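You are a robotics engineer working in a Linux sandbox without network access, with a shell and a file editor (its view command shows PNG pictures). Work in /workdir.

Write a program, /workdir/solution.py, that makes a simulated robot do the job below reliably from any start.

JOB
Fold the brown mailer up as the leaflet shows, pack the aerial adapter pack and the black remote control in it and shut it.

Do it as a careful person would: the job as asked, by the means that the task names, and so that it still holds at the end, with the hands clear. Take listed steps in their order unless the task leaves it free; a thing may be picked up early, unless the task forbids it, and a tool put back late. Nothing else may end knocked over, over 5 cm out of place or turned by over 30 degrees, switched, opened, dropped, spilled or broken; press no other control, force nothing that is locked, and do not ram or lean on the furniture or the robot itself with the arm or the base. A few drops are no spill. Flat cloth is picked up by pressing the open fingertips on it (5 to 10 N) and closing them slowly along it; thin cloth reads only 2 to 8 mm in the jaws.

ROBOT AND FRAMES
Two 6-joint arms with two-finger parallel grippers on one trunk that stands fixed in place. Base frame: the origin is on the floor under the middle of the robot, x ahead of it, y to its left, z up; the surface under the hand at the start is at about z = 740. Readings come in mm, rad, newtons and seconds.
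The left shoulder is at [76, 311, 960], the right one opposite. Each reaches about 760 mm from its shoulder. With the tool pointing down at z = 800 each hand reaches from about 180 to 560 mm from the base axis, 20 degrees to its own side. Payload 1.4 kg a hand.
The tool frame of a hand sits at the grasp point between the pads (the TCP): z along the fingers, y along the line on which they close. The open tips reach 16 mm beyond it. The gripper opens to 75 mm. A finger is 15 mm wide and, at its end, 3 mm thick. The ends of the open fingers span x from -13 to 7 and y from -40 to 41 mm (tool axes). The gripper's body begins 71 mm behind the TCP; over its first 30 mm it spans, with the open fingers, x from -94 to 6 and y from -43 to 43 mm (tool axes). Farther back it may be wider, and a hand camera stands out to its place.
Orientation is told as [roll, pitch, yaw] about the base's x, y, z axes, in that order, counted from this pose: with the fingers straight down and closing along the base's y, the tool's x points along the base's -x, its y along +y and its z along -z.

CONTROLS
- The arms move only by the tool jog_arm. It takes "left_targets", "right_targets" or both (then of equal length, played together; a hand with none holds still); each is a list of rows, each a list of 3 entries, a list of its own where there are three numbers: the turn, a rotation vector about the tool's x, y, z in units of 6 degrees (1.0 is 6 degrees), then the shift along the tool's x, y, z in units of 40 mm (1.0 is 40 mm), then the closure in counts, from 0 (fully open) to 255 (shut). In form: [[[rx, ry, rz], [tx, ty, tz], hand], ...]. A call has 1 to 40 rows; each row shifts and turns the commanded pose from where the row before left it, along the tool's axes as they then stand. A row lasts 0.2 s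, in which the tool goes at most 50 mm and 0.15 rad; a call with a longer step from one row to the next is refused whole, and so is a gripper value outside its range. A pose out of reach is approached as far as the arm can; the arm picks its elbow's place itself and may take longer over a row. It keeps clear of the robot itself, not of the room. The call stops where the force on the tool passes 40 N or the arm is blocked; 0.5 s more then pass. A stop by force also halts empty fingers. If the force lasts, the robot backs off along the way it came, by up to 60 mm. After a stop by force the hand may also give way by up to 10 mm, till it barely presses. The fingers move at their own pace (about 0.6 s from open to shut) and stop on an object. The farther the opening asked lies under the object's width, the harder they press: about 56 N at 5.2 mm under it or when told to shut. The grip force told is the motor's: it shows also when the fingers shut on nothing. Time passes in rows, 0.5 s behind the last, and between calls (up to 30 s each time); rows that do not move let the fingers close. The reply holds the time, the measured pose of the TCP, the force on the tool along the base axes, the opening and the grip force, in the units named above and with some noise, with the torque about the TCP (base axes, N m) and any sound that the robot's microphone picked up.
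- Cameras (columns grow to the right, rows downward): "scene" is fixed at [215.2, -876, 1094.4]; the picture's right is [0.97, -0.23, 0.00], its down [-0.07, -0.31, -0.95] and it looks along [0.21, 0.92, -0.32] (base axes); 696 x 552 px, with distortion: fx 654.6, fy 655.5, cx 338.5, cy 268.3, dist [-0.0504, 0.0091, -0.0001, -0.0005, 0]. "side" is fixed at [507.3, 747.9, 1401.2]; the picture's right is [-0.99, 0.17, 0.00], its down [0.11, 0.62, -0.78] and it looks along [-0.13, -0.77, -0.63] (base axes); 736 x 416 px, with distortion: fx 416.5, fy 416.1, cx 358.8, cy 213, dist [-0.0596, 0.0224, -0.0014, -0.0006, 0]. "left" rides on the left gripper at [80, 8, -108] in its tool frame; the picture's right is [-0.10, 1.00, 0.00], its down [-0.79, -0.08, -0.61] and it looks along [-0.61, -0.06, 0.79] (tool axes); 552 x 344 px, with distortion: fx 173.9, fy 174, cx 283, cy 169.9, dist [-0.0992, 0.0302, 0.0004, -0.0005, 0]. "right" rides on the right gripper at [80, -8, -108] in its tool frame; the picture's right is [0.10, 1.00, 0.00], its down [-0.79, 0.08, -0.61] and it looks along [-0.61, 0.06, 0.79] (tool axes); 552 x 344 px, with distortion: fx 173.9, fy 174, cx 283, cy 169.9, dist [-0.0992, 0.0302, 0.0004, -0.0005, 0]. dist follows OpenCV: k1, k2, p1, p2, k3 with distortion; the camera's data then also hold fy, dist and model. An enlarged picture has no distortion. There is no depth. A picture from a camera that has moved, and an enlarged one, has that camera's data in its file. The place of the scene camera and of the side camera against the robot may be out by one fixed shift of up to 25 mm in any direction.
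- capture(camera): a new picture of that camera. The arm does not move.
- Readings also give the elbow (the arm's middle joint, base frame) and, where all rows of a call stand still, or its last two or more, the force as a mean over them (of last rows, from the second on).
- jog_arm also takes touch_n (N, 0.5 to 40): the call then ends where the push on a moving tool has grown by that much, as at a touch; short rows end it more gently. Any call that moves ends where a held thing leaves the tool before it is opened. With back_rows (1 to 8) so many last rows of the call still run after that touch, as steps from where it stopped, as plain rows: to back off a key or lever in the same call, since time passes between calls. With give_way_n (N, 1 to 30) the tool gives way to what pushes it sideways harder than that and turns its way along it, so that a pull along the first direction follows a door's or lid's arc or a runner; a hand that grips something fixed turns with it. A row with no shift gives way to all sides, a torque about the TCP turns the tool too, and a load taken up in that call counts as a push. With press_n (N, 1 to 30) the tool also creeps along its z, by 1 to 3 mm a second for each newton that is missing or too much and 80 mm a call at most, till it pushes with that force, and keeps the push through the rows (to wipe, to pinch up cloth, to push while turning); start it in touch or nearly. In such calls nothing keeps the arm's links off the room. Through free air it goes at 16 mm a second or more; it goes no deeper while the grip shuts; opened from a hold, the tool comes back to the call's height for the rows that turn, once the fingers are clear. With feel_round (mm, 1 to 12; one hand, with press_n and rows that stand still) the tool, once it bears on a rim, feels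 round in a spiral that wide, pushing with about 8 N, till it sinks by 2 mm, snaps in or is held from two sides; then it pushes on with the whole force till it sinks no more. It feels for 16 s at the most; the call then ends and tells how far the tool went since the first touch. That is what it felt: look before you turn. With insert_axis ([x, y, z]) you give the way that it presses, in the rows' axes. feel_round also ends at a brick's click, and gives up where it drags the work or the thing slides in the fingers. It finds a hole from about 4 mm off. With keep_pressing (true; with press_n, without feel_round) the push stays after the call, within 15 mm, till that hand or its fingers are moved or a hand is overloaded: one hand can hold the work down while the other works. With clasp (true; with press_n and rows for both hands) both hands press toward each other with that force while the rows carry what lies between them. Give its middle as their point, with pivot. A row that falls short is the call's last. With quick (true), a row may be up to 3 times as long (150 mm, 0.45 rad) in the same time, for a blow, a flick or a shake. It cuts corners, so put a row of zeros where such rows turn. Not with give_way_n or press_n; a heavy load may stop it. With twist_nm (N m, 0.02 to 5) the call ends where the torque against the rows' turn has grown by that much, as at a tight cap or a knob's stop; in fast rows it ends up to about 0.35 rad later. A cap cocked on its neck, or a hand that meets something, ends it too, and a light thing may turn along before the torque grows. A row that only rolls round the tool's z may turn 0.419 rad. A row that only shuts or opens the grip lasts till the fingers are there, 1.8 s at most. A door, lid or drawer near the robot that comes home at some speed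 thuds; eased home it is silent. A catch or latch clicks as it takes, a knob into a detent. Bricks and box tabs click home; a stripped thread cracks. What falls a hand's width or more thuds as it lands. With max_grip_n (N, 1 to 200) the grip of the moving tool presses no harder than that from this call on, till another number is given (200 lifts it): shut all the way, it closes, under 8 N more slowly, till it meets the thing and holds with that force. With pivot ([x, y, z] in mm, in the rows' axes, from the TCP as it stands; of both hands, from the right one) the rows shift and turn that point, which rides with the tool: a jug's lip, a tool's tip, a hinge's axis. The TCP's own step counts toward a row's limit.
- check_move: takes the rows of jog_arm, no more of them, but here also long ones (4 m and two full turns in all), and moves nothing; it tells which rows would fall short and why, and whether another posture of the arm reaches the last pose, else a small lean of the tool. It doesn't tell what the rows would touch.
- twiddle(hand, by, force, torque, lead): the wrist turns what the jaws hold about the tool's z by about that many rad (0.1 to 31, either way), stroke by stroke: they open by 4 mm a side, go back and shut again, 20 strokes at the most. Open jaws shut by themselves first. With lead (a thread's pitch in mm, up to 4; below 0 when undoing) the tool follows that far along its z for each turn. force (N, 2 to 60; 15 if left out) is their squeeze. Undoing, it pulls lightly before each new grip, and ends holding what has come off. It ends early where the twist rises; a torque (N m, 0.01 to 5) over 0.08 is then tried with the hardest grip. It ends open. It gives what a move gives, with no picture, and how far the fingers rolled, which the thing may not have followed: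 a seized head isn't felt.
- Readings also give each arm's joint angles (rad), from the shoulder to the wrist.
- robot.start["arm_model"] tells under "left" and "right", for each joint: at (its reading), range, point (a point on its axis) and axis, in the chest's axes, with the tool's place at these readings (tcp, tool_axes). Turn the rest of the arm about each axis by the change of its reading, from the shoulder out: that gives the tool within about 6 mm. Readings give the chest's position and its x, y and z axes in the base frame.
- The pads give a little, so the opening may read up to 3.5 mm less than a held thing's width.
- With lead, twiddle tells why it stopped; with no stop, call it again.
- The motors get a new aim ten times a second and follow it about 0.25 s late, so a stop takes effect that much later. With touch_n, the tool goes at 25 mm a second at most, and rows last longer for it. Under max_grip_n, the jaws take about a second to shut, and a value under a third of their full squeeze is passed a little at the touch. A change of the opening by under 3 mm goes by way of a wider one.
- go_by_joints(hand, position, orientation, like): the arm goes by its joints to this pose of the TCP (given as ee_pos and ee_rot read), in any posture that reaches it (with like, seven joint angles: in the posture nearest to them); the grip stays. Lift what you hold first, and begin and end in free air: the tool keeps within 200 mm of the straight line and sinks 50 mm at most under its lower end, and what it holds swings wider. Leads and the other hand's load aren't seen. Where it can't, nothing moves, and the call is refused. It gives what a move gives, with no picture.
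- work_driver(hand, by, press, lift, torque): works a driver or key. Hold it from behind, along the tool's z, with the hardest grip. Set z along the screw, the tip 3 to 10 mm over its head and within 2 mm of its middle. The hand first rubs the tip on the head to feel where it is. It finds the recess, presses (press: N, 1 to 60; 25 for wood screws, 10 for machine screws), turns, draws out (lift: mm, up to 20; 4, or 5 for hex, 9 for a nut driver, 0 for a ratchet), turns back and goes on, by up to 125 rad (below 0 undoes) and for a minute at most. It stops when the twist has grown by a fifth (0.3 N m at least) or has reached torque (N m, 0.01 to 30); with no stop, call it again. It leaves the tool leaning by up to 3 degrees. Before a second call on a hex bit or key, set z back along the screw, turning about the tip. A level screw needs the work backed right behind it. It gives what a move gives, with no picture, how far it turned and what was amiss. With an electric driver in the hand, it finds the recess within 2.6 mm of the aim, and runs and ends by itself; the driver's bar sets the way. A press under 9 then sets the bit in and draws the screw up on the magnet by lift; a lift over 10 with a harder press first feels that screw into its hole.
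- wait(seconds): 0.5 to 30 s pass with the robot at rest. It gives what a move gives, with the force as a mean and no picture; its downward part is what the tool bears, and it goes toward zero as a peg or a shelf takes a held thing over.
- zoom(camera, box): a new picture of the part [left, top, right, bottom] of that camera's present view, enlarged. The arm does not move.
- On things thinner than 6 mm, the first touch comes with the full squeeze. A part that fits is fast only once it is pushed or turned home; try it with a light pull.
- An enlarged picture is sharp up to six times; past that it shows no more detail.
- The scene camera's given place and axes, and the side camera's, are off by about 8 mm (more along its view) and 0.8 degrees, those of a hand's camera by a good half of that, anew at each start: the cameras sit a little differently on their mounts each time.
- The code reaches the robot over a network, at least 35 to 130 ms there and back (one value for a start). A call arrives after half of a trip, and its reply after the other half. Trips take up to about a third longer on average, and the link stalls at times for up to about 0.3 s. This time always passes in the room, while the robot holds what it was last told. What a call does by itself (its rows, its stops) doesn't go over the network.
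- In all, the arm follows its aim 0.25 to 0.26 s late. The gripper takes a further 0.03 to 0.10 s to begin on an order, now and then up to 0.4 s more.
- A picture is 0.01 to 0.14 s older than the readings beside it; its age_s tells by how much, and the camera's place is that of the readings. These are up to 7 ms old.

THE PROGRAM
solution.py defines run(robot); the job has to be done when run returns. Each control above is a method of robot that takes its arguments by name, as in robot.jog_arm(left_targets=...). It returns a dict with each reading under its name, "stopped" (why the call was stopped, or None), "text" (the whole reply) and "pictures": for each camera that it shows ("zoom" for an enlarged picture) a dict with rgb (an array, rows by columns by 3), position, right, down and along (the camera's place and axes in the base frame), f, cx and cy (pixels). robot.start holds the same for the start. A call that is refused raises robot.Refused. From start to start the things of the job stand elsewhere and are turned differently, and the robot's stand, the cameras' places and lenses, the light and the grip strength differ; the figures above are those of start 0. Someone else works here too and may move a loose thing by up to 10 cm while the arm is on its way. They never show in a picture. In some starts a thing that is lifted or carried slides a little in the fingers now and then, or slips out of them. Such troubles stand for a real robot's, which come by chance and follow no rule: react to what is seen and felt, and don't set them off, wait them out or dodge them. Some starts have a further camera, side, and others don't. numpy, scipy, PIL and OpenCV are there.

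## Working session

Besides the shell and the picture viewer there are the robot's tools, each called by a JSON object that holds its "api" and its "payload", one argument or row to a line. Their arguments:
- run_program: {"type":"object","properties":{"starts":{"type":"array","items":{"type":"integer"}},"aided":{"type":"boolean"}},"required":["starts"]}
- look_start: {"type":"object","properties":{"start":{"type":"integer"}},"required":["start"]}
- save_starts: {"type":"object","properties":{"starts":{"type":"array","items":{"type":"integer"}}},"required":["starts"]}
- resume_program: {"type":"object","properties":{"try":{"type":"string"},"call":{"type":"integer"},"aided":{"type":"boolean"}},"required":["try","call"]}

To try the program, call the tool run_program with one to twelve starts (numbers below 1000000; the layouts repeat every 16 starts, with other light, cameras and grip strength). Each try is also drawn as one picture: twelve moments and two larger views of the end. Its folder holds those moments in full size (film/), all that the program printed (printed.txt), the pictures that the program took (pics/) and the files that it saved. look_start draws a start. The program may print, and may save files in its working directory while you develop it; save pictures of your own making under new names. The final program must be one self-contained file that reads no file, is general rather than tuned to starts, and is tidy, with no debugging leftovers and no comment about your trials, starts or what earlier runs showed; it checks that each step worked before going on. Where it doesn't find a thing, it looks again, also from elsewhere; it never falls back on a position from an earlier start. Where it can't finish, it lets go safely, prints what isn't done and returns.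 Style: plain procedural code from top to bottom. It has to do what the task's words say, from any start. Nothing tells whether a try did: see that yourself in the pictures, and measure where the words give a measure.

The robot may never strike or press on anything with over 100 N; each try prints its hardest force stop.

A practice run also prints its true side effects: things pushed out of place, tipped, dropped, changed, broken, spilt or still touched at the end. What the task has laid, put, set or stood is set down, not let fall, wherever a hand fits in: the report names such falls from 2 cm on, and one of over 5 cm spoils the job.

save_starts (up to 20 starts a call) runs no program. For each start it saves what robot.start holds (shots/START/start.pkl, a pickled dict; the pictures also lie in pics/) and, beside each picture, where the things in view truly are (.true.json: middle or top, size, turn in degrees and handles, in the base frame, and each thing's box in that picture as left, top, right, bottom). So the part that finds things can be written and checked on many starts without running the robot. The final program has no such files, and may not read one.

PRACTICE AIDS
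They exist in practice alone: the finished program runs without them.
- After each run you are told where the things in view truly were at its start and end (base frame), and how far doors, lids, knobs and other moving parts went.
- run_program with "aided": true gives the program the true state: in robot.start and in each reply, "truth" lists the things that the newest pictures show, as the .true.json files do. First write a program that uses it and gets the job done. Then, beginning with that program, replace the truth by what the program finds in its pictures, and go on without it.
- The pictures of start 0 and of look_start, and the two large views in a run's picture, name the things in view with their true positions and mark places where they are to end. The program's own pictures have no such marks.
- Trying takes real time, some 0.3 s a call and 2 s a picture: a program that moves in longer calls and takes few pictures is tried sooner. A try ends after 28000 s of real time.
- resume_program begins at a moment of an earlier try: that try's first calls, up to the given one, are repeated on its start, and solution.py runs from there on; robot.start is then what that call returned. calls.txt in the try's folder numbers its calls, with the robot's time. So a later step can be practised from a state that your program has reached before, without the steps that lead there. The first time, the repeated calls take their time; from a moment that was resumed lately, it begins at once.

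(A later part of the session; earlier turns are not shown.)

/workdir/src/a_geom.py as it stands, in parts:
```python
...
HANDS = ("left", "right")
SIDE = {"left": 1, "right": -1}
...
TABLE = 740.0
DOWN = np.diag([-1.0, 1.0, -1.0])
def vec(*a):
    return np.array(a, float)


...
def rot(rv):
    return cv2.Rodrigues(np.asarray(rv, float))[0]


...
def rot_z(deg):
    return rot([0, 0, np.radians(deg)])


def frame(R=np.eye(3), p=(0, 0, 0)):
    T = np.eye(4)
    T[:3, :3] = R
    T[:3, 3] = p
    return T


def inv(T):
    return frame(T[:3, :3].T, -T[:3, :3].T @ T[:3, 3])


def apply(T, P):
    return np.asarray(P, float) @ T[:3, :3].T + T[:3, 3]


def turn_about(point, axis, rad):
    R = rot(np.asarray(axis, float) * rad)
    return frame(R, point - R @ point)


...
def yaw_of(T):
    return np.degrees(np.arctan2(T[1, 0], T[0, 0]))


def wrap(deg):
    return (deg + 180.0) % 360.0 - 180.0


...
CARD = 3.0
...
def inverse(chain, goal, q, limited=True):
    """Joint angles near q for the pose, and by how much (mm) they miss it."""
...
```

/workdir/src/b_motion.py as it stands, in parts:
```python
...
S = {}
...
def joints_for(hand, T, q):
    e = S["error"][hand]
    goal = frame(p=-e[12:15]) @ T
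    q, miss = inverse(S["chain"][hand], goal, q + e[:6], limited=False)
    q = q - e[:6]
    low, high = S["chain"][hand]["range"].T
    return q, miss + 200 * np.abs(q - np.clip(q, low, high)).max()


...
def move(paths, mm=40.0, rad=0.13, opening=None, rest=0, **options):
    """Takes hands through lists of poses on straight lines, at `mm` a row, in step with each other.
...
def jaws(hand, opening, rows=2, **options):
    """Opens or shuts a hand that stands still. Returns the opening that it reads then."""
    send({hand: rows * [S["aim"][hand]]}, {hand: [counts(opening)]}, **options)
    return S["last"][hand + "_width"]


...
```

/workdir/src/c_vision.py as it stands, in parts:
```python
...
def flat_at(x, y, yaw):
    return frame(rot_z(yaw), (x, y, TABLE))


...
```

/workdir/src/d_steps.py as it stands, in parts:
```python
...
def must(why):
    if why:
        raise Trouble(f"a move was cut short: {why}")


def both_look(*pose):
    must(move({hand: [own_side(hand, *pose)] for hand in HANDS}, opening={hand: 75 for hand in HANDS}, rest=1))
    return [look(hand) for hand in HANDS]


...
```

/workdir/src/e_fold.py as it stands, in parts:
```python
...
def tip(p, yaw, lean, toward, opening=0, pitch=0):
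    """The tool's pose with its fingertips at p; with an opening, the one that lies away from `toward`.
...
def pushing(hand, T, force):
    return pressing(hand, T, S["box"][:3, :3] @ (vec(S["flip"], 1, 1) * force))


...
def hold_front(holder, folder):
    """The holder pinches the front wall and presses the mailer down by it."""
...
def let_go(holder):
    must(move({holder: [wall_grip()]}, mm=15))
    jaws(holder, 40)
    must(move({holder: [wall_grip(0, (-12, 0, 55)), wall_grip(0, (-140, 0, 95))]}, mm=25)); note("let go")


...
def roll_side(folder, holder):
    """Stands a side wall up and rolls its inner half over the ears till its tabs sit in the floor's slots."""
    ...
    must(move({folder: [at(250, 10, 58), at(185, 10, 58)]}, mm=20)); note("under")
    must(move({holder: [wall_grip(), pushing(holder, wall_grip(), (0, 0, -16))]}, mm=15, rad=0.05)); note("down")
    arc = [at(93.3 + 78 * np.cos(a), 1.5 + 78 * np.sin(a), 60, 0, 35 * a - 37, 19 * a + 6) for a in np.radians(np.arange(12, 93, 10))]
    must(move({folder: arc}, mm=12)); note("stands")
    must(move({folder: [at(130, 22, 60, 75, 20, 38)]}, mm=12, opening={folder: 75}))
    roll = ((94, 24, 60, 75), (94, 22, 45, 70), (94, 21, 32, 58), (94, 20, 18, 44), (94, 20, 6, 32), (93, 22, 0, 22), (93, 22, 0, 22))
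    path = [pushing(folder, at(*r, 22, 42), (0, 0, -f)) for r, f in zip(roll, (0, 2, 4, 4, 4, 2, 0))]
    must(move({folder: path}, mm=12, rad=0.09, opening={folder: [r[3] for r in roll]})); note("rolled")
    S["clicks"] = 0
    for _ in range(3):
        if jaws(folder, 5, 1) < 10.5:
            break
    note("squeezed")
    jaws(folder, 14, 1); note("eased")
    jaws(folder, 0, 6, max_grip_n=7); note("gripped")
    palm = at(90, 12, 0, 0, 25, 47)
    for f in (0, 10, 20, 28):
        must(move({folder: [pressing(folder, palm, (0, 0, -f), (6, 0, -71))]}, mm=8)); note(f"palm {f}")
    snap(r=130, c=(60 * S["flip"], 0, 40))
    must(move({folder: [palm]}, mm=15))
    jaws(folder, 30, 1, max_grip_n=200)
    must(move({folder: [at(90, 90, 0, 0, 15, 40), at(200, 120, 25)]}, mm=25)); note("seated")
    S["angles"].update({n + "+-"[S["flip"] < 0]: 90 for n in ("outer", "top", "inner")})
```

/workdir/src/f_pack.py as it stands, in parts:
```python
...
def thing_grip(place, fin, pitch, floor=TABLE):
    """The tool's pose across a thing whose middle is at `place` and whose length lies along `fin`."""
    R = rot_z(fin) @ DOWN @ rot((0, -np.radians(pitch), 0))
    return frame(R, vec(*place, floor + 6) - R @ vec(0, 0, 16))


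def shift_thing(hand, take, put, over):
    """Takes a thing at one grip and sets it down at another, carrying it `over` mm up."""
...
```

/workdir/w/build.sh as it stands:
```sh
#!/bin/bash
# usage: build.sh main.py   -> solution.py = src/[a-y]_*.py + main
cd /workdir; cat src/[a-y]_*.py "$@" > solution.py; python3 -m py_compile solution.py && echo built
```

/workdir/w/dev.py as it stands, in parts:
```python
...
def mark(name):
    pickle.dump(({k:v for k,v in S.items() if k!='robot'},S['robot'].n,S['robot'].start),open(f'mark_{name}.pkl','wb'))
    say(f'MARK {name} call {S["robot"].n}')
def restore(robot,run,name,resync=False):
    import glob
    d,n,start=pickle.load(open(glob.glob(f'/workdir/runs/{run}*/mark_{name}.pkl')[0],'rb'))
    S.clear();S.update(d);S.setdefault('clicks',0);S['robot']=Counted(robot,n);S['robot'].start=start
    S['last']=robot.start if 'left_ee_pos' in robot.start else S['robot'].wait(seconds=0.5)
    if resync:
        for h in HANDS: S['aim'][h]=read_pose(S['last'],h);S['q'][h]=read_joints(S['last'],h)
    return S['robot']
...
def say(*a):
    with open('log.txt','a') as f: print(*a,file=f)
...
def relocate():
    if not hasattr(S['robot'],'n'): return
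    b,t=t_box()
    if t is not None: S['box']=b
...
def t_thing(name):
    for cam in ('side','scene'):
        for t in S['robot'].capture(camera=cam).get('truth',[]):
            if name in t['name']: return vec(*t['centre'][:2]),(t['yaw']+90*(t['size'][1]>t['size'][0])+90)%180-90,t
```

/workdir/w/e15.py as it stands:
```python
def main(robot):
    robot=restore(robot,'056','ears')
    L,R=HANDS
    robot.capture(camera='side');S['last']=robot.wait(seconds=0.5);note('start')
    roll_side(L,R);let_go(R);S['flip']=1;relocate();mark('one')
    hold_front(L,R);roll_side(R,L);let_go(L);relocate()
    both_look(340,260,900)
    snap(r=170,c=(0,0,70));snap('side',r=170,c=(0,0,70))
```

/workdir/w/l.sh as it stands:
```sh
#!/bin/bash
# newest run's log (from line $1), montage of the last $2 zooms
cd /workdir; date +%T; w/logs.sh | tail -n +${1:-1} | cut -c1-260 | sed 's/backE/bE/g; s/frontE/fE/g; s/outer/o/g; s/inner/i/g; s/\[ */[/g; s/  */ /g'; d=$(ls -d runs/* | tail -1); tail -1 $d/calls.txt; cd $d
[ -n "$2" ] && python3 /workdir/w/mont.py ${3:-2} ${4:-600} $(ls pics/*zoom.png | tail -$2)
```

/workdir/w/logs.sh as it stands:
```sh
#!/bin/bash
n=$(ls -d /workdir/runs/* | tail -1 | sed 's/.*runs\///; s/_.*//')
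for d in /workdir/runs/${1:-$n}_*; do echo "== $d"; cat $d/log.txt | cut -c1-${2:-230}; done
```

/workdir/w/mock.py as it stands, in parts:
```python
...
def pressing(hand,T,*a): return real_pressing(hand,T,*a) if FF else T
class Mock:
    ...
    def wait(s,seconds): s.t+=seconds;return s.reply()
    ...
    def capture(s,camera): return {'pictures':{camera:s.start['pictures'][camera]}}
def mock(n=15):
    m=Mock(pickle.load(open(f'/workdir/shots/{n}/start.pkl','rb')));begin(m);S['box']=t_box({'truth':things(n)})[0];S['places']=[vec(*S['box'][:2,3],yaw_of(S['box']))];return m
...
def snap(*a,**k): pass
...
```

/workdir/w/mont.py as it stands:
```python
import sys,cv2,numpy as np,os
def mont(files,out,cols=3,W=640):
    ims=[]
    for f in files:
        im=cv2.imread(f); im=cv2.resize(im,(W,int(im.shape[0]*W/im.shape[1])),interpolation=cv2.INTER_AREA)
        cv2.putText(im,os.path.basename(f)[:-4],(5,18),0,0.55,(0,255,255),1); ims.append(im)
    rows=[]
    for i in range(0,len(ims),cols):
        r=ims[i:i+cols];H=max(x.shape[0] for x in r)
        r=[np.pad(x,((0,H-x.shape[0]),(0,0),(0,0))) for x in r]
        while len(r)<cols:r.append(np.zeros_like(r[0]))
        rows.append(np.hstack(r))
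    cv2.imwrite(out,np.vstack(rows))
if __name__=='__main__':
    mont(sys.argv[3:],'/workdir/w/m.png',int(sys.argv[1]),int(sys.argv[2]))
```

View /workdir/w/m.png

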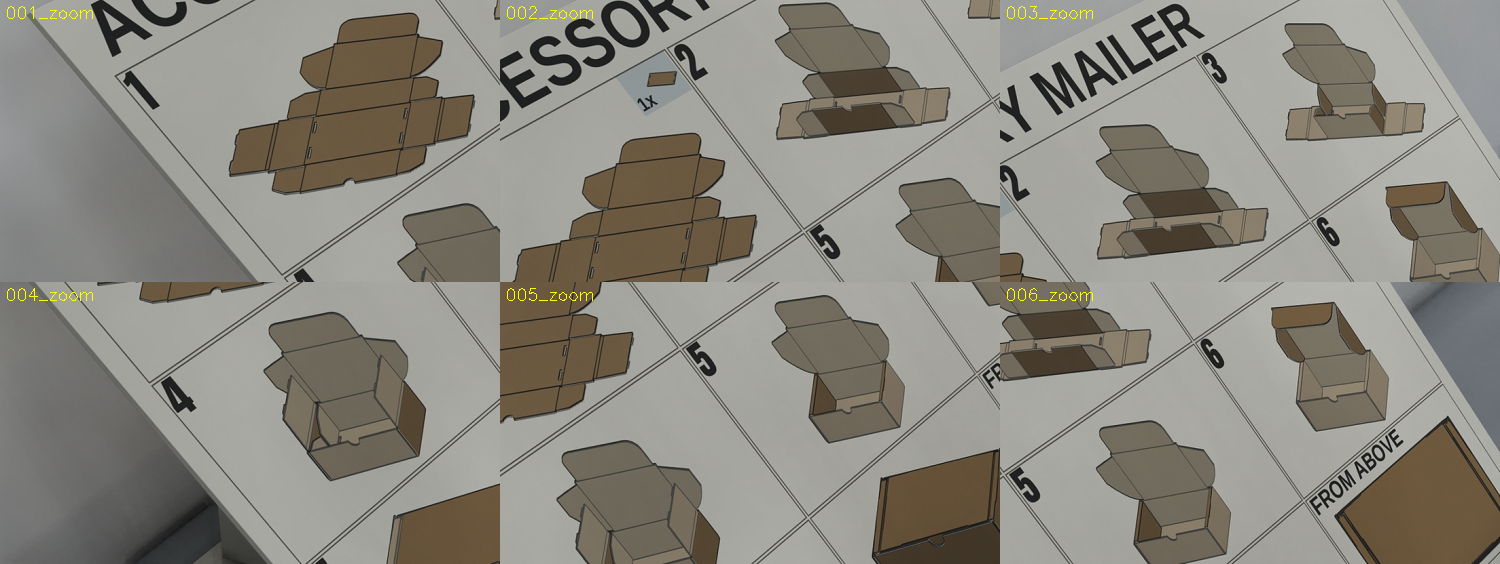

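```bash
cd /workdir && python3 - <<'E'
import re
p='src/e_fold.py';s=open(p).read()
a=s.index('    S["clicks"] = 0\n    for _ in range(3):');b=s.index('    must(move({folder: [at(90, 90, 0, 0, 15, 40)')
s=s[:a]+'''    S["clicks"] = 0
    palm = at(90, 12, 0, 0, 25, 47)
    for _ in range(3):
        for _ in range(3):
            width = jaws(folder, 5, 1)
            if width < 10.5:
                break
        note("squeezed")
        jaws(folder, 14, 1)
        jaws(folder, width + 0.5, 3); note("gripped")
        must(move({folder: [pressing(folder, palm, (0, 0, -f), (6, 0, -71)) for f in (0, 10, 20, 28)]}, mm=6, rest=4)); note("palm")
        must(move({folder: [palm]}, mm=15))
        if S["clicks"] >= 2:
            break
        jaws(folder, 22, 1)
        must(move({folder: [path[-1]]}, mm=12))
    jaws(folder, 30, 1)
'''+s[b:]
open(p,'w').write(s)
E
cat > src/g_shut.py <<'E'

# ---------------------------------------------------------------- shutting

LID_HINGE = (56.5, 64.4)
LID_LENGTH = 109.6


def on_lid(lid, T):
    """A pose made for the upright lid, turned with the lid by that angle."""
    return S["box"] @ turn_about(vec(0, *LID_HINGE), vec(1, 0, 0), np.radians(lid)) @ inv(S["box"]) @ T


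def on_tuck(u, lid, tuck, r, off):
    """The point r from the tuck flap's crease and `off` outside it."""
    a, b = np.radians((lid, lid + tuck))
    v, w = LID_HINGE + LID_LENGTH * vec(-np.sin(a), np.cos(a)) + r * vec(-np.sin(b), np.cos(b)) + off * vec(np.cos(b), np.sin(b))
    return vec(u, v, w)


def wing_grip(u=45, v=0, w=125):
    """The hand's pose with the middle of its fingertips v behind the lid's plane."""
    return on_lid(10, tip((u, LID_HINGE[0] + v, w), 0, 60, 180))


def fold_wing(hand):
    """One finger sweeps the wing round its crease, then the jaws squeeze it flat against the lid and stay shut."""
    def at(e, r=35, off=5):
        u, v = rot_z(-e)[:2, :2] @ (r, off)
        return wing_grip(82 + u, v + 30)
    must(move({hand: [wing_grip(215, 30, 150), wing_grip(165, 52), at(-25)]}, opening={hand: 60}, mm=30)); note("behind")
    for e in range(0, 136, 22):
        must(move({hand: [at(e)]}, mm=12)); note(f"wing {e}")
    must(move({hand: [wing_grip(45, 3), wing_grip(45, 0)]}, opening={hand: 60}, mm=12)); note("swept")
    jaws(hand, 0, 6); note("squeezed")


def leave_wing(hand):
    jaws(hand, 60, 3)
    must(move({hand: [wing_grip(70, -8), wing_grip(125, -8), wing_grip(190, -8, 160)]}, mm=20)); note("left wing")


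def bend_tuck(hand):
    """Creases the tuck flap while the other hand holds the lid."""
    def at(t, r=38, off=6, u=45):
        return tip(on_tuck(u, 10, t, r, off), 180, 65, 180)
    must(move({hand: [tip((200, 40, 170), yaw, 60, 180) for yaw in (0, 90, 180)] + [at(-25, u=120), at(-25)]}, opening={hand: 0})); note("behind tuck")
    for t in range(0, 146, 24):
        must(move({hand: [at(t)]}, mm=12)); note(f"tuck {t}")
    must(move({hand: [at(t) for t in (110, 80, 50)] + [at(45, 38, 20)]}, mm=18)); note("tuck bent")


def tuck_in(folder, holder):
    """A fingertip leads the tuck flap behind the front wall while the other hand backs the mailer."""
    def at(lid, tuck, off=4):
        lean, toward = np.interp(lid + tuck, (70, 170), (50, 70)), np.interp(lid + tuck, (70, 170), (180, 138))
        return tip(on_tuck(-8, lid, tuck, 32, off), 180, lean, toward)
    S["flip"] *= -1
    back = [tip(p, 90, 67, 180) for p in ((190, 90, 110), (150, 92, 36), (10, 92, 36), (10, 65, 36))]
    S["flip"] *= -1
    must(move({holder: back[:3]}, opening={holder: 0}, mm=30))
    must(move({holder: back[3:], folder: [at(10, 60, 25)]}, mm=12)); note("backed")
    for lid, tuck in ((10, 60), (18, 68), (27, 78), (36, 90), (45, 102), (53, 115), (60, 124), (66, 122), (72, 116), (77, 110)):
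        must(move({folder: [at(lid, tuck)]}, mm=10)); note(f"lead {lid} {tuck}")
    snap(r=150, c=(0, 0, 70))
    must(move({folder: [at(75, 105, 25), tip((0, -85, 150), 180, 50, 160)], holder: back[2:0:-1]}, mm=20)); note("led")


def press_lid(hand):
    def at(w):
        return tip((0, -35, w), 150, 30, 170)
    must(move({hand: [at(150), at(110)]}, mm=25))
    must(move({hand: [at(68), pushing(hand, at(66), (0, 0, -10))]}, mm=8, rest=5)); note("pressed")
    must(move({hand: [at(70), at(150)]}, mm=20)); note("shut")
E
cat > w/t17.py <<'E'
exec(open('/workdir/w/col.py').read());exec(open('/workdir/w/mock.py').read())
FF=False
m=mock();S['box']=flat_at(395,0,-90);S['flip']=1;L,R=HANDS
both_look(340,260,900);m.worst={};m.near={}
S['angles']={'back':90,'front':90,'lid':8,**{a+b:90 for a in('front ear','back ear','outer','top','inner') for b in '+-'}}
B=S['box']
shift_thing(R,thing_grip((283,-416),60,30),thing_grip(apply(B,(31,3,0))[:2],0,30,TABLE+3),110)
both_look(340,260,900)
shift_thing(L,thing_grip((380,420),-20,30),thing_grip(apply(B,(-33,3,0))[:2],0,30,TABLE+3),110)
both_look(340,260,900)
hold_front(L,R);fold_wing(R);S['angles']['wing+']=178;let_go(L);S['flip']=-1
fold_wing(L);S['angles']['wing-']=178;S['flip']=1;S['angles']['wing+']=90
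leave_wing(R);bend_tuck(R);S['angles'].update({'tuck':60,'wing-':90});S['flip']=-1;leave_wing(L);S['flip']=1
n0=note
def note(t):
    n0(t)
    if t.startswith('lead'):
        S['angles'].update(lid=int(t.split()[1])+7,tuck=int(t.split()[2])+7)
tuck_in(R,L);press_lid(R)
E
python3 w/t17.py
```

```text
   carried t=12 r.body/tuck=6 r.fin/tuck=-1
   set t=14 r.arm/tuck=14 r.body/lid=0 r.body/tuck=0 r.fin/lid=0 r.fin/tuck=0
   released t=16 r.arm/tuck=14 r.body/lid=1 r.body/tuck=0 r.fin/inner+=2 r.fin/lid=1 r.fin/top+=0 r.fin/tuck=-1 r.fin/wing+=0
   taken t=22 r.body/tuck=7 r.fin/tuck=0
   carried t=27 l.body/tuck=6 l.fin/tuck=-1
   set t=29 l.arm/tuck=14 l.body/lid=0 l.body/tuck=0 l.fin/lid=0 l.fin/tuck=0
   released t=32 l.arm/tuck=14 l.body/lid=1 l.body/tuck=-1 l.fin/inner-=1 l.fin/lid=0 l.fin/top-=1 l.fin/tuck=-1 l.fin/wing-=2
   held t=41 l.body/tuck=7 l.fin/front=2 l.fin/inner-=4 l.fin/top-=5 l.fin/tuck=0 l.tip/front=-1 l.tip/inner-=7 l.tip/top-=6
   wing 0 t=45 r.fin/wing+=5 r.tip/wing+=1
   wing 22 t=46 r.tip/wing+=2
   wing 132 t=51 r.body/wing+=12
   swept t=52 jr6=7 r.body/wing+=0
   squeezed t=54 jr6=7 r.body/wing+=2 r.fin/lid=1 r.fin/wing+=0 r.tip/lid=0 r.tip/wing+=0
   let go t=58 l.fin/front=2 l.fin/inner-=4 l.fin/top-=4 l.tip/front=-1 l.tip/inner-=8
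   behind t=64 l.fin/wing-=5
   wing 0 t=65 l.fin/wing-=3 l.tip/wing-=1
   wing 22 t=66 l.tip/wing-=2
   wing 132 t=71 l.body/wing-=14
   swept t=73 jl6=7 l.body/wing-=1
   squeezed t=74 jl6=7 l.body/wing-=2 l.fin/lid=1 l.fin/wing-=0 l.tip/lid=0 l.tip/wing-=0
   left wing t=78 jr6=7 r.fin/wing+=0 r.tip/wing+=-1
   behind tuck t=85 r.fin/tuck=7
   tuck 0 t=86 r.fin/tuck=2 r.tip/tuck=-1
   tuck 24 t=87 r.fin/tuck=2 r.tip/tuck=3
   tuck 48 t=88 r.fin/tuck=9
   tuck 120 t=91 r.fin/tuck=9
   tuck 144 t=92 r.fin/lid=9 r.fin/tuck=0 r.fin/wing+=2 r.tip/wing+=6
   tuck bent t=94 r.fin/tuck=5 r.fin/wing+=6 r.tip/wing+=9
   left wing t=98 jl6=7 l.fin/wing-=-1 l.tip/wing-=0
   backed t=104 -maxx=-563 l.body/back=5 l.body/lid=10 l.body/outer-=5 l.body/wing-=5 l.fin/back=1 l.fin/lid=2 l.fin/outer-=2 l.tip/back=1
   lead 10 60 t=105 r.tip/tuck=-1
   lead 18 68 t=106 r.tip/tuck=1
   lead 27 78 t=107 r.tip/tuck=0
   lead 36 90 t=109 r.tip/tuck=0
   lead 45 102 t=110 r.tip/tuck=0
   lead 53 115 t=111 r.tip/tuck=-1
   lead 60 124 t=112 r.tip/tuck=1
   lead 66 122 t=113 r.tip/tuck=3
   lead 72 116 t=114 jr4=9 r.tip/front=4 r.tip/tuck=5
   lead 77 110 t=115 jr4=6 r.fin/front=8 r.tip/front=0
   led t=117 -maxx=-563 j5x=199 jr4=4 minx=151 l.body/outer-=15 r.tip/front=2
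   pressed t=122 r.tip/lid=-1 r.tip/tuck=8
   shut t=124 r.tip/lid=0
```

```bash
cd /workdir && cat > w/t16.py <<'E'
exec(open('/workdir/w/col.py').read());exec(open('/workdir/w/mock.py').read())
m=mock();S['flip']=1;L,R=HANDS
def marg(T,h=R):
    q,miss=inverse(S['chain'][h],T,S['usual'][h],limited=False)
    r=S['chain'][h]['range'];mm=np.degrees(np.minimum(q-r[:,0],r[:,1]-q))
    return f"{mm.min():4.0f}j{mm.argmin()+1}" if miss<1 else '  --- '
for x in (370,395,420):
    S['box']=flat_at(x,0,-90);print('x',x)
    for lean in (40,50,60,65):
        print(lean,*[marg(on_lid(l,tip((45,56.5,125),0,lean,180))) for l in (-10,0,10,20)],'|',*[marg(tip((0,-48,72),180,lean+10,t)) for t in (130,140,150,160)],'|',*[marg(tip((0,-48,72),150,lean+10,t)) for t in (130,140,150,160)])
E
python3 w/t16.py
```

```text
x 370
40    9j6    8j6    7j6    7j6 |   31j3   29j3   29j3   32j3 |   32j3   31j3   32j3   35j3
50    8j6    8j6    8j6    8j6 |   23j3   21j3   21j3   24j3 |   23j3   22j3   23j3   27j3
60    6j6    6j6    6j6    7j6 |    9j4    6j4    8j4   15j4 |   12j4   10j4   13j4   20j4
65    3j6    3j6    4j6    6j6 |   -4j4   -8j4   -6j4    1j4 |   -2j4   -4j4   -2j4    6j4
x 395
40   10j6    9j6    8j6    9j6 |   34j3   33j3   33j3   37j3 |   35j3   35j3   36j3   40j3
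50    9j6    9j6    9j6    9j6 |   26j3   24j3   25j3   28j3 |   27j3   26j3   27j3   32j3
60    7j6    7j6    7j6    8j6 |   11j4    9j4   12j4   20j4 |   14j4   13j4   17j4   24j4
65    5j6    5j6    6j6    7j6 |   -2j4   -4j4   -1j4    6j4 |    1j4   -0j4    3j4   11j4
x 420
40   11j6   10j6   10j6   10j6 |   38j3   37j3   38j3   42j3 |   39j3   39j3   41j3   45j3
50   11j6   10j6   10j6   10j6 |   29j3   28j3   29j3   33j3 |   30j3   30j3   32j3   37j3
60    8j6    8j6    9j6   10j6 |   13j4   13j4   16j4   24j4 |   16j4   17j4   21j4   29j4
65    6j6    6j6    7j6    8j6 |    1j4    0j4    4j4   12j4 |    4j4    4j4    8j4   16j4
```

```bash
cd /workdir && cat > src/f_pack.py <<'E'

# ---------------------------------------------------------------- packing


def thing_grip(place, fin, floor=TABLE):
    """The tool's pose across a thing whose middle is at `place` and whose length lies along `fin`."""
    R = rot_z(fin) @ DOWN @ rot((0, -np.radians(33), 0))
    return frame(R, vec(*place, floor + 6) - 4 * rot_z(fin)[:, 0] - R @ vec(0, 0, 16))


def raised(T, mm):
    return frame(p=(0, 0, mm)) @ T


def pick(hand, place, along):
    fin = wrap(2 * (along + 45 * SIDE[hand])) / 2 - 45 * SIDE[hand]
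    take = thing_grip(place, fin)
    must(move({hand: [raised(take, 110), raised(take, 40)]}, opening={hand: 75}))
    must(move({hand: [take]}, mm=15))
    width = jaws(hand, 0, 7, max_grip_n=30); note("taken")
    must(move({hand: [raised(take, 100)]}, mm=25))
    return width


def pack(hand, width, u):
    put = thing_grip(apply(S["box"], (u, 3, 0))[:2], yaw_of(S["box"]) + 90, TABLE + CARD)
    front = frame(p=S["box"][:3, :3] @ (0, -50, 90)) @ put
    must(move({hand: [frame(p=(0, 150 * SIDE[hand], 0)) @ front, front, raised(put, 80)]}, mm=30)); note("carried")
    must(move({hand: [raised(put, 30), put]}, mm=12)); note("set")
    jaws(hand, width + 9, 3, max_grip_n=200)
    must(move({hand: [raised(put, 30), raised(put, 50) @ frame(p=(0, 0, -50)), frame(p=(0, 150 * SIDE[hand], 0)) @ front]}, mm=20)); note("released")
E
python3 - <<'E'
p='/workdir/src/g_shut.py';s=open(p).read()
s=s.replace("w), 0, 60, 180))","w), 0, 55, 180))")
s=s.replace("(70, 170), (50, 70)), np.interp(lid + tuck, (70, 170), (180, 138))","(70, 170), (48, 63)), np.interp(lid + tuck, (70, 170), (180, 142))")
s=s.replace("on_tuck(-8, lid, tuck, 32, off), 180,","on_tuck(0, lid, tuck, 32, off), 175,")
s=s.replace("[tip(p, 90, 67, 180) for p in ((190, 90, 110), (150, 92, 36), (10, 92, 36), (10, 65, 36))]","[tip(p, 90, 65, 187) for p in ((190, 80, 110), (150, 88, 40), (0, 88, 40), (0, 64, 40))]")
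open(p,'w').write(s)
p='/workdir/src/b_motion.py';s=open(p).read()
s=s.replace("return q, miss + 200 * np.abs(q - np.clip(q, low, high)).max()","within = np.clip(q, low + 0.02, high - 0.02)\n    return within, miss + 40 * np.abs(q - within).max()")
open(p,'w').write(s)
p='/workdir/w/t17.py';s=open(p).read()
a=s.index('shift_thing(R');b=s.index('hold_front')
s=s[:a]+'''m.hold[R]=45;w=pick(R,(283,-416),60);pack(R,45,28);m.hold[R]=0
m.hold[L]=40;w=pick(L,(380,420),-20);pack(L,40,-33);m.hold[L]=0
'''+s[b:]
open(p,'w').write(s)
E
python3 w/t17.py | grep -v "wing [0-9]\|tuck [0-9]"
cat > w/e18.py <<'E'
def main(robot):
    robot=restore(robot,'060','end')
    L,R=HANDS;S['flip']=1
    robot.capture(camera='side');S['last']=robot.wait(seconds=0.5);relocate();note('start')
    for h,name,u in ((R,'adapter',28),(L,'remote',-33)):
        xy,along,t=t_thing(name);say(t)
        w=pick(h,xy,along);pack(h,w,u)
        xy,along,t=t_thing(name) or (None,0,None)
        if t: say(name,apply(inv(S['box']),t['centre']),along-yaw_of(S['box'])-90)
    robot.capture(camera='side');S['last']=robot.wait(seconds=0.5);relocate();snap('side',r=170,c=(0,0,70));mark('packed')
    robot.capture(camera='side')
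    hold_front(L,R);fold_wing(R);snap(r=170,c=(0,30,110));let_go(L);S['flip']=-1;robot.capture(camera='side')
    fold_wing(L);S['flip']=1;mark('wings')
    leave_wing(R);bend_tuck(R);S['flip']=-1;leave_wing(L);S['flip']=1;relocate();snap(r=170,c=(0,30,110));mark('bent')
    robot.capture(camera='side')
    tuck_in(R,L);robot.capture(camera='side');press_lid(R);snap(r=170,c=(0,0,50));snap('side',r=170,c=(0,0,50))
E
w/build.sh w/dev.py w/e18.py
```

```text
   carried t=13 minx=156 r.body/tuck=4 r.fin/tuck=4
   set t=16 r.body/front=13 r.body/lid=11 r.body/tuck=5 r.fin/front=9 r.fin/inner+=9 r.fin/lid=7 r.fin/tuck=5
   released t=20 r.body/front=13 r.body/lid=11 r.body/tuck=14 r.fin/front=9 r.fin/inner+=4
   carried t=31 l.body/tuck=4 l.fin/tuck=4
   set t=33 l.body/front=13 l.body/lid=9 l.body/tuck=5 l.fin/front=9 l.fin/inner-=7 l.fin/lid=8 l.fin/top-=8 l.fin/tuck=5
   released t=38 l.body/front=13 l.body/lid=11 l.body/tuck=14 l.fin/front=9 l.fin/inner-=3 l.fin/top-=5
   held t=45 l.fin/front=2 l.fin/inner-=4 l.fin/top-=5 l.tip/front=-1 l.tip/inner-=7 l.tip/top-=6
   swept t=56 jr6=8 r.body/wing+=3
   squeezed t=58 jr6=8 r.body/wing+=4 r.fin/lid=1 r.fin/wing+=0 r.tip/lid=0 r.tip/wing+=0
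   let go t=62 l.fin/front=2 l.fin/inner-=4 l.fin/top-=4 l.tip/front=-1 l.tip/inner-=8
   behind t=69 l.fin/wing-=5
   swept t=77 jl6=8 l.body/wing-=2
   squeezed t=79 jl6=8 l.body/wing-=2 l.fin/lid=1 l.fin/wing-=0 l.tip/lid=1 l.tip/wing-=1
   left wing t=82 jr6=8 r.fin/wing+=0 r.tip/wing+=-1
   behind tuck t=89 r.fin/tuck=7
   tuck bent t=98 r.fin/tuck=5 r.fin/wing+=6 r.tip/wing+=9
   left wing t=102 jl6=8 l.fin/wing-=0 l.tip/wing-=0
   backed t=108 -maxx=-568 jl4=1 l.body/lid=12 l.body/outer-=8 l.body/wing-=17 l.fin/back=3 l.fin/lid=5 l.tip/back=0
   lead 10 60 t=109 r.tip/tuck=0
   lead 18 68 t=110 r.tip/tuck=0
   lead 27 78 t=111 r.tip/tuck=0
   lead 36 90 t=113 r.tip/tuck=1
   lead 45 102 t=114 r.tip/tuck=0
   lead 53 115 t=115 r.tip/tuck=0
   lead 60 124 t=116 r.tip/tuck=1
   lead 66 122 t=117 r.fin/lid=7 r.tip/lid=9 r.tip/tuck=4
   lead 72 116 t=118 r.fin/lid=7 r.tip/front=3 r.tip/lid=8 r.tip/tuck=5
   lead 77 110 t=119 r.fin/front=7 r.tip/front=0
   led t=121 -maxx=-568 r.tip/front=3
   pressed t=126 r.tip/lid=-1 r.tip/tuck=8
   shut t=128 r.tip/lid=0
built
```

```bash
cd /workdir && python3 - <<'E'
p='/workdir/src/g_shut.py';s=open(p).read()
s=s.replace("[tip(p, 90, 65, 187) for p in ((190, 80, 110), (150, 88, 40), (0, 88, 40), (0, 64, 40))]","[tip(p, 90, lean, 186) for p, lean in (((190, 80, 110), 45), ((140, 88, 40), 55), ((0, 88, 40), 64), ((0, 64, 40), 64))]")
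open(p,'w').write(s)
E
python3 w/t17.py | grep "backed\|led"; w/build.sh w/dev.py w/e18.py
```

```text
   backed t=108 -maxx=-565 l.body/lid=10 l.body/outer-=7 l.body/wing-=12 l.cam/wing-=17 l.fin/back=2 l.fin/lid=4 l.tip/back=0
   led t=121 -maxx=-565 r.tip/front=3
built
```

{"api": "resume_program", "payload": {
  "try": "060_start15",
  "call": 183,
  "aided": true
}}

```text
start 15: the program ran to its end; ended at 414 s after 10 calls; force stops 3, the hardest at 40 N; side effects: kit box right side is still touched; picture: runs/061_start15/film.png
truly, at the start (base frame, mm): brown mailer middle [297.0, -20.0, 741.0], turned -88.0 degrees; aerial adapter pack middle [283.0, -416.0, 750.0], turned 65.0 degrees; brown mailer inside top [301.0, -20.0, 743.0], turned -88.0 degrees; black remote control middle [354.0, 287.0, 749.0], turned -84.0 degrees; brown mailer right inner wall middle [306.0, -214.0, 741.0], turned to 0.0 degrees (shut 90.0, open 0.0); brown mailer right wall top middle [304.0, -179.0, 741.0], turned to 0.0 degrees (shut 90.0, open 0.0); brown mailer right outer wall middle [303.0, -145.0, 741.0], turned to -0.0 degrees (shut 90.0, open 0.0); brown mailer left outer wall middle [292.0, 105.0, 741.0], turned to -0.0 degrees (shut 90.0, open 0.0); brown mailer left wall top middle [290.0, 140.0, 741.0], turned to 0.0 degrees (shut 90.0, open 0.0); brown mailer right back ear middle [389.0, -131.0, 741.0], turned to 0.0 degrees (shut 90.0, open 0.0); brown mailer left back ear middle [379.0, 99.0, 741.0], turned to 0.0 degrees (shut 90.0, open 0.0); brown mailer left inner wall middle [289.0, 174.0, 741.0], turned to 0.0 degrees (shut 90.0, open 0.0); brown mailer right front ear middle [216.0, -138.0, 741.0], turned to -0.0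 degrees (shut 90.0, open 0.0); brown mailer left front ear middle [206.0, 91.0, 741.0], turned to -0.0 degrees (shut 90.0, open 0.0); brown mailer back wall middle [385.0, -16.0, 741.0], turned to -0.0 degrees (shut 90.0, open 0.0); brown mailer left lid wing middle [467.0, 93.0, 741.0], turned to 0.0 degrees (shut 90.0, open 0.0)
truly, at the end (base frame, mm): brown mailer middle [396.0, -19.0, 741.0], turned -81.0 degrees; aerial adapter pack middle [283.0, -416.0, 750.0], turned 65.0 degrees; brown mailer inside top [400.0, -19.0, 743.0], turned -81.0 degrees; black remote control middle [380.0, 420.0, 749.0], turned -110.0 degrees; brown mailer right outer wall middle [416.0, -143.0, 741.0], turned to -0.0 degrees (shut 90.0, open 0.0); brown mailer right wall top middle [421.0, -177.0, 742.0], turned to 0.5 degrees (shut 90.0, open 0.0); brown mailer right front ear middle [380.0, -111.0, 771.0], turned to 93.6 degrees (shut 90.0, open 0.0); brown mailer right inner wall middle [427.0, -211.0, 742.0], turned to 0.4 degrees (shut 90.0, open 0.0); brown mailer right back ear middle [445.0, -102.0, 774.0], turned to 91.4 degrees (shut 90.0, open 0.0); brown mailer right lid wing middle [476.0, -113.0, 859.0], turned to 0.1 degrees (shut 90.0, open 0.0); brown mailer front wall middle [341.0, -28.0, 773.0], turned to 91.2 degrees (shut 90.0, open 0.0); brown mailer back wall middle [455.0, -10.0, 773.0], turned to 83.0 degrees (shut 90.0, open 0.0); brown mailer lid middle [459.0, -9.0, 859.0], turned to 6.9 degrees (shut 90.0, open 0.0); brown mailer left inner wall middle [382.0, 66.0, 775.0], turned to 102.3 degrees (shut 90.0, open 0.0); brown mailer left front ear middle [351.0, 65.0, 771.0], turned to 89.5 degrees (shut 90.0, open 0.0); brown mailer left lid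 wing middle [442.0, 95.0, 859.0], turned to 0.7 degrees (shut 90.0, open 0.0)
truly, parts that move: brown mailer right inner wall turns from 90 (shut) to 0 (open) degrees: 0 at the start, 0 to 0.6 on the way, 0.4 at the end; brown mailer right wall top turns from 90 (shut) to 0 (open) degrees: 0 at the start, -0.4 to 1.2 on the way, 0.5 at the end; brown mailer right outer wall turns from 90 (shut) to 0 (open) degrees: -0 at the start, -0 to 6.3 on the way, -0 at the end; brown mailer left outer wall turns from 90 (shut) to 0 (open) degrees: -0 at the start, -0 to 90.5 on the way, 89.7 at the end; brown mailer left wall top turns from 90 (shut) to 0 (open) degrees: 0 at the start, 0 to 82 on the way, 76.7 at the end; brown mailer right back ear turns from 90 (shut) to 0 (open) degrees: 0 at the start, 0 to 92.5 on the way, 91.4 at the end; brown mailer left back ear turns from 90 (shut) to 0 (open) degrees: 0 at the start, 0 to 91.5 on the way, 89.6 at the end; brown mailer left inner wall turns from 90 (shut) to 0 (open) degrees: 0 at the start, 0 to 111.4 on the way, 102.3 at the end
```

```bash
cd /workdir && w/l.sh; cat runs/061_start15/calls.txt | cut -c1-150 | tail -14; sed -n '118,190p' runs/060_start15/calls.txt | cut -c1-100 | awk 'NR%4==0'; wc -l runs/060_start15/calls.txt; head -3 runs/060_start15/calls.txt
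```

```text
01:31:34
== /workdir/runs/061_start15
start t=397 L[-319 -25 146]F[0 -1 0]w75g0 R[281 -124 155]F[1 0 -1]w75g0 off0,0,-0,z0,t0 bE+=91 bE-=90 fE+=93 fE-=90 i-=102 o-=90 top-=77
{'name': 'aerial adapter pack', 'centre': [283.0, -416.0, 750.0], 'size': [80.0, 45.0, 20.0], 'yaw': 65.0, 'tilt': 0, 'foot_top_z': [740.0, 760.0]}
taken t=406 R[438 -233 51]F[-1 -1 0]w0g39 off0,0,-0,z0,t0 back=83 front=89 lid=7
carried t=411 R[110 -24 64]F[1 -2 0]w0g39 off0,0,-0,z0,t0 
Traceback (most recent call last):
 File "solution.py", line 1188, in run
 try: main(robot)
 ~~~~^^^^^^^
 File "solution.py", line 1225, in main
 w=pick(h,xy,along);pack(h,w,u)
 ~~~~^^^^^^^
 File "solution.py", line 1050, in pack
 must(move({hand: [raised(put, 30), put]}, mm=12)); note("set")
 ~~~~^^^^^^^^^^^^^^^^^^^^^^^^^^^^^^^^^^^^^^^^^^^^^
 File "solution.py", line 728, in must
 raise Trouble(f"a move was cut short: {why}")
<run_path>.Trouble: a move was cut short: stopped in row 8 (right hand): the force on the tool passed its limit at 40 N (the readings are from after the stop); the commanded pose is now the measured one

fail t=414 STOP stopped in row 8 (right hand): the force on the tool passed its limit at 40 N (the reading R[125 -11 7]F[0 1 -1]w2g0 off-8,4,-2,z0,t0 front=91
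MARK end call 162
193 413.6 s zoom
180 395.3 s capture
181 395.4 s capture
182 395.5 s zoom
183 395.6 s zoom
184 395.7 s capture
185 396.8 s wait
186 396.9 s capture
187 400.1 s jog_arm
188 401.3 s jog_arm
189 405.9 s jog_arm
190 407.5 s jog_arm
191 411.1 s jog_arm
192 413.5 s jog_arm
193 413.6 s zoom
121 270.2 s jog_arm
125 280.4 s capture
129 289.3 s jog_arm
133 300.3 s jog_arm
137 310.0 s jog_arm
141 316.3 s jog_arm
145 322.8 s jog_arm
149 329.8 s jog_arm
153 339.8 s jog_arm
157 349.5 s jog_arm
161 360.6 s jog_arm
165 370.2 s jog_arm
169 376.1 s jog_arm
173 382.9 s jog_arm
177 389.5 s jog_arm
181 395.6 s capture
183 runs/060_start15/calls.txt
1 2.1 s jog_arm
2 2.2 s capture
3 2.3 s capture
```

View /workdir/runs/061_start15/film.png

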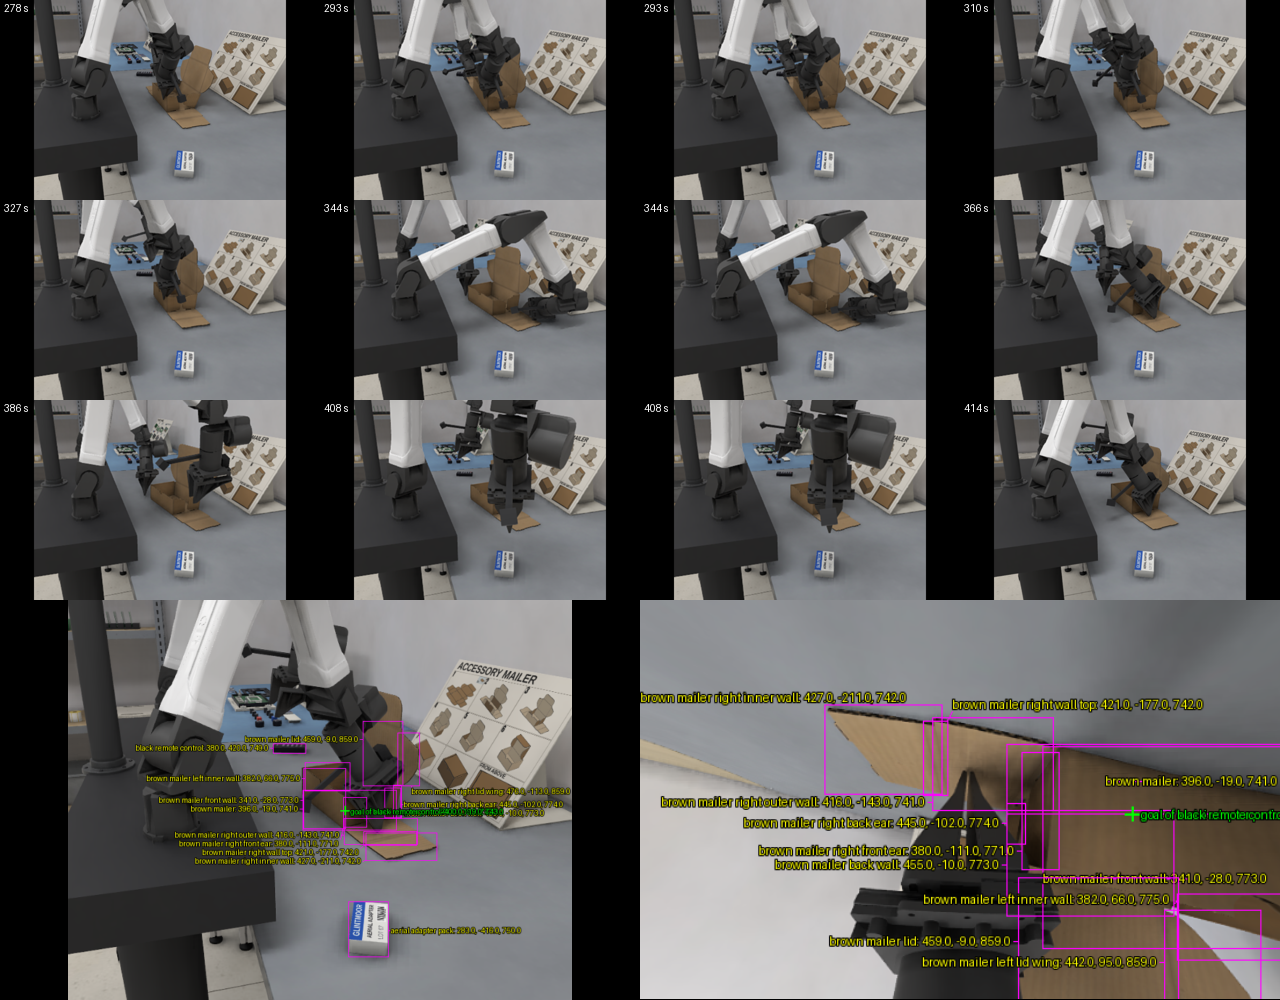

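```bash
cd /workdir && python3 - <<'E'
p='/workdir/w/e18.py';s=open(p).read()
s=s.replace("""    robot=restore(robot,'060','end')
    L,R=HANDS;S['flip']=1
""","""    robot=restore(robot,'056','ears')
    L,R=HANDS
    robot.capture(camera='side');S['last']=robot.wait(seconds=0.5)
    roll_side(L,R);let_go(R);S['flip']=1;relocate();mark('one')
    hold_front(L,R);roll_side(R,L);let_go(L);relocate();mark('two')
""")
open(p,'w').write(s)
E
w/build.sh w/dev.py w/e18.py
```

```text
built
```

{"api": "resume_program", "payload": {
  "try": "056_start15",
  "call": 124,
  "aided": true
}}

```text
start 15: the program ran to its end; ended at 533 s after 137 calls; force stops 0; side effects: none; picture: runs/062_start15/film.png
truly, at the start (base frame, mm): brown mailer middle [297.0, -20.0, 741.0], turned -88.0 degrees; aerial adapter pack middle [283.0, -416.0, 750.0], turned 65.0 degrees; brown mailer inside top [301.0, -20.0, 743.0], turned -88.0 degrees; black remote control middle [354.0, 287.0, 749.0], turned -84.0 degrees; brown mailer right inner wall middle [306.0, -214.0, 741.0], turned to 0.0 degrees (shut 90.0, open 0.0); brown mailer right wall top middle [304.0, -179.0, 741.0], turned to 0.0 degrees (shut 90.0, open 0.0); brown mailer right outer wall middle [303.0, -145.0, 741.0], turned to -0.0 degrees (shut 90.0, open 0.0); brown mailer left outer wall middle [292.0, 105.0, 741.0], turned to -0.0 degrees (shut 90.0, open 0.0); brown mailer left wall top middle [290.0, 140.0, 741.0], turned to 0.0 degrees (shut 90.0, open 0.0); brown mailer right back ear middle [389.0, -131.0, 741.0], turned to 0.0 degrees (shut 90.0, open 0.0); brown mailer left back ear middle [379.0, 99.0, 741.0], turned to 0.0 degrees (shut 90.0, open 0.0); brown mailer left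 inner wall middle [289.0, 174.0, 741.0], turned to 0.0 degrees (shut 90.0, open 0.0); brown mailer right front ear middle [216.0, -138.0, 741.0], turned to -0.0 degrees (shut 90.0, open 0.0); brown mailer left front ear middle [206.0, 91.0, 741.0], turned to -0.0 degrees (shut 90.0, open 0.0); brown mailer back wall middle [385.0, -16.0, 741.0], turned to -0.0 degrees (shut 90.0, open 0.0); brown mailer left lid wing middle [467.0, 93.0, 741.0], turned to 0.0 degrees (shut 90.0, open 0.0)
truly, at the end (base frame, mm): brown mailer middle [288.0, -26.0, 742.0], turned -89.0 degrees; aerial adapter pack middle [294.0, -59.0, 753.0], turned 3.0 degrees; brown mailer inside top [292.0, -26.0, 743.0], turned -89.0 degrees; black remote control middle [295.0, 10.0, 752.0], turned -90.0 degrees; brown mailer lid middle [301.0, -25.0, 839.0], turned to 50.0 degrees (shut 90.0, open 0.0); brown mailer tuck flap middle [236.0, -27.0, 890.0], turned to 1.3 degrees (shut 90.0, open 0.0); brown mailer right lid wing middle [305.0, -130.0, 842.0], turned to -9.6 degrees (shut 90.0, open 0.0); brown mailer left lid wing middle [302.0, 79.0, 843.0], turned to -13.9 degrees (shut 90.0, open 0.0); brown mailer left back ear middle [317.0, 65.0, 771.0], turned to 89.5 degrees (shut 90.0, open 0.0); brown mailer right wall top middle [290.0, -116.0, 804.0], turned to 94.8 degrees (shut 90.0, open 0.0); brown mailer back wall middle [344.0, -25.0, 773.0], turned to 91.2 degrees (shut 90.0, open 0.0); brown mailer left wall top middle [287.0, 65.0, 805.0], turned to 88.8 degrees (shut 90.0, open 0.0); brown mailer front wall middle [231.0, -27.0, 773.0], turned to 89.1 degrees (shut 90.0, open 0.0); brown mailer left outer wall middle [287.0, 68.0, 773.0], turned to 89.6 degrees (shut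 90.0, open 0.0); brown mailer left inner wall middle [287.0, 61.0, 774.0], turned to 90.5 degrees (shut 90.0, open 0.0); brown mailer right back ear middle [321.0, -115.0, 771.0], turned to 89.5 degrees (shut 90.0, open 0.0)
truly, parts that move: brown mailer right inner wall turns from 90 (shut) to 0 (open) degrees: 0 at the start, 0 to 111.7 on the way, 84.8 at the end; brown mailer right wall top turns from 90 (shut) to 0 (open) degrees: 0 at the start, 0 to 94.9 on the way, 94.8 at the end; brown mailer right outer wall turns from 90 (shut) to 0 (open) degrees: -0 at the start, -0 to 90 on the way, 89.6 at the end; brown mailer left outer wall turns from 90 (shut) to 0 (open) degrees: -0 at the start, -0 to 90.4 on the way, 89.6 at the end; brown mailer left wall top turns from 90 (shut) to 0 (open) degrees: 0 at the start, 0 to 90.2 on the way, 88.8 at the end; brown mailer right back ear turns from 90 (shut) to 0 (open) degrees: 0 at the start, 0 to 92.5 on the way, 89.5 at the end; brown mailer left back ear turns from 90 (shut) to 0 (open) degrees: 0 at the start, 0 to 91.5 on the way, 89.5 at the end; brown mailer left inner wall turns from 90 (shut) to 0 (open) degrees: 0 at the start, 0 to 111.7 on the way, 90.5 at the end
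```

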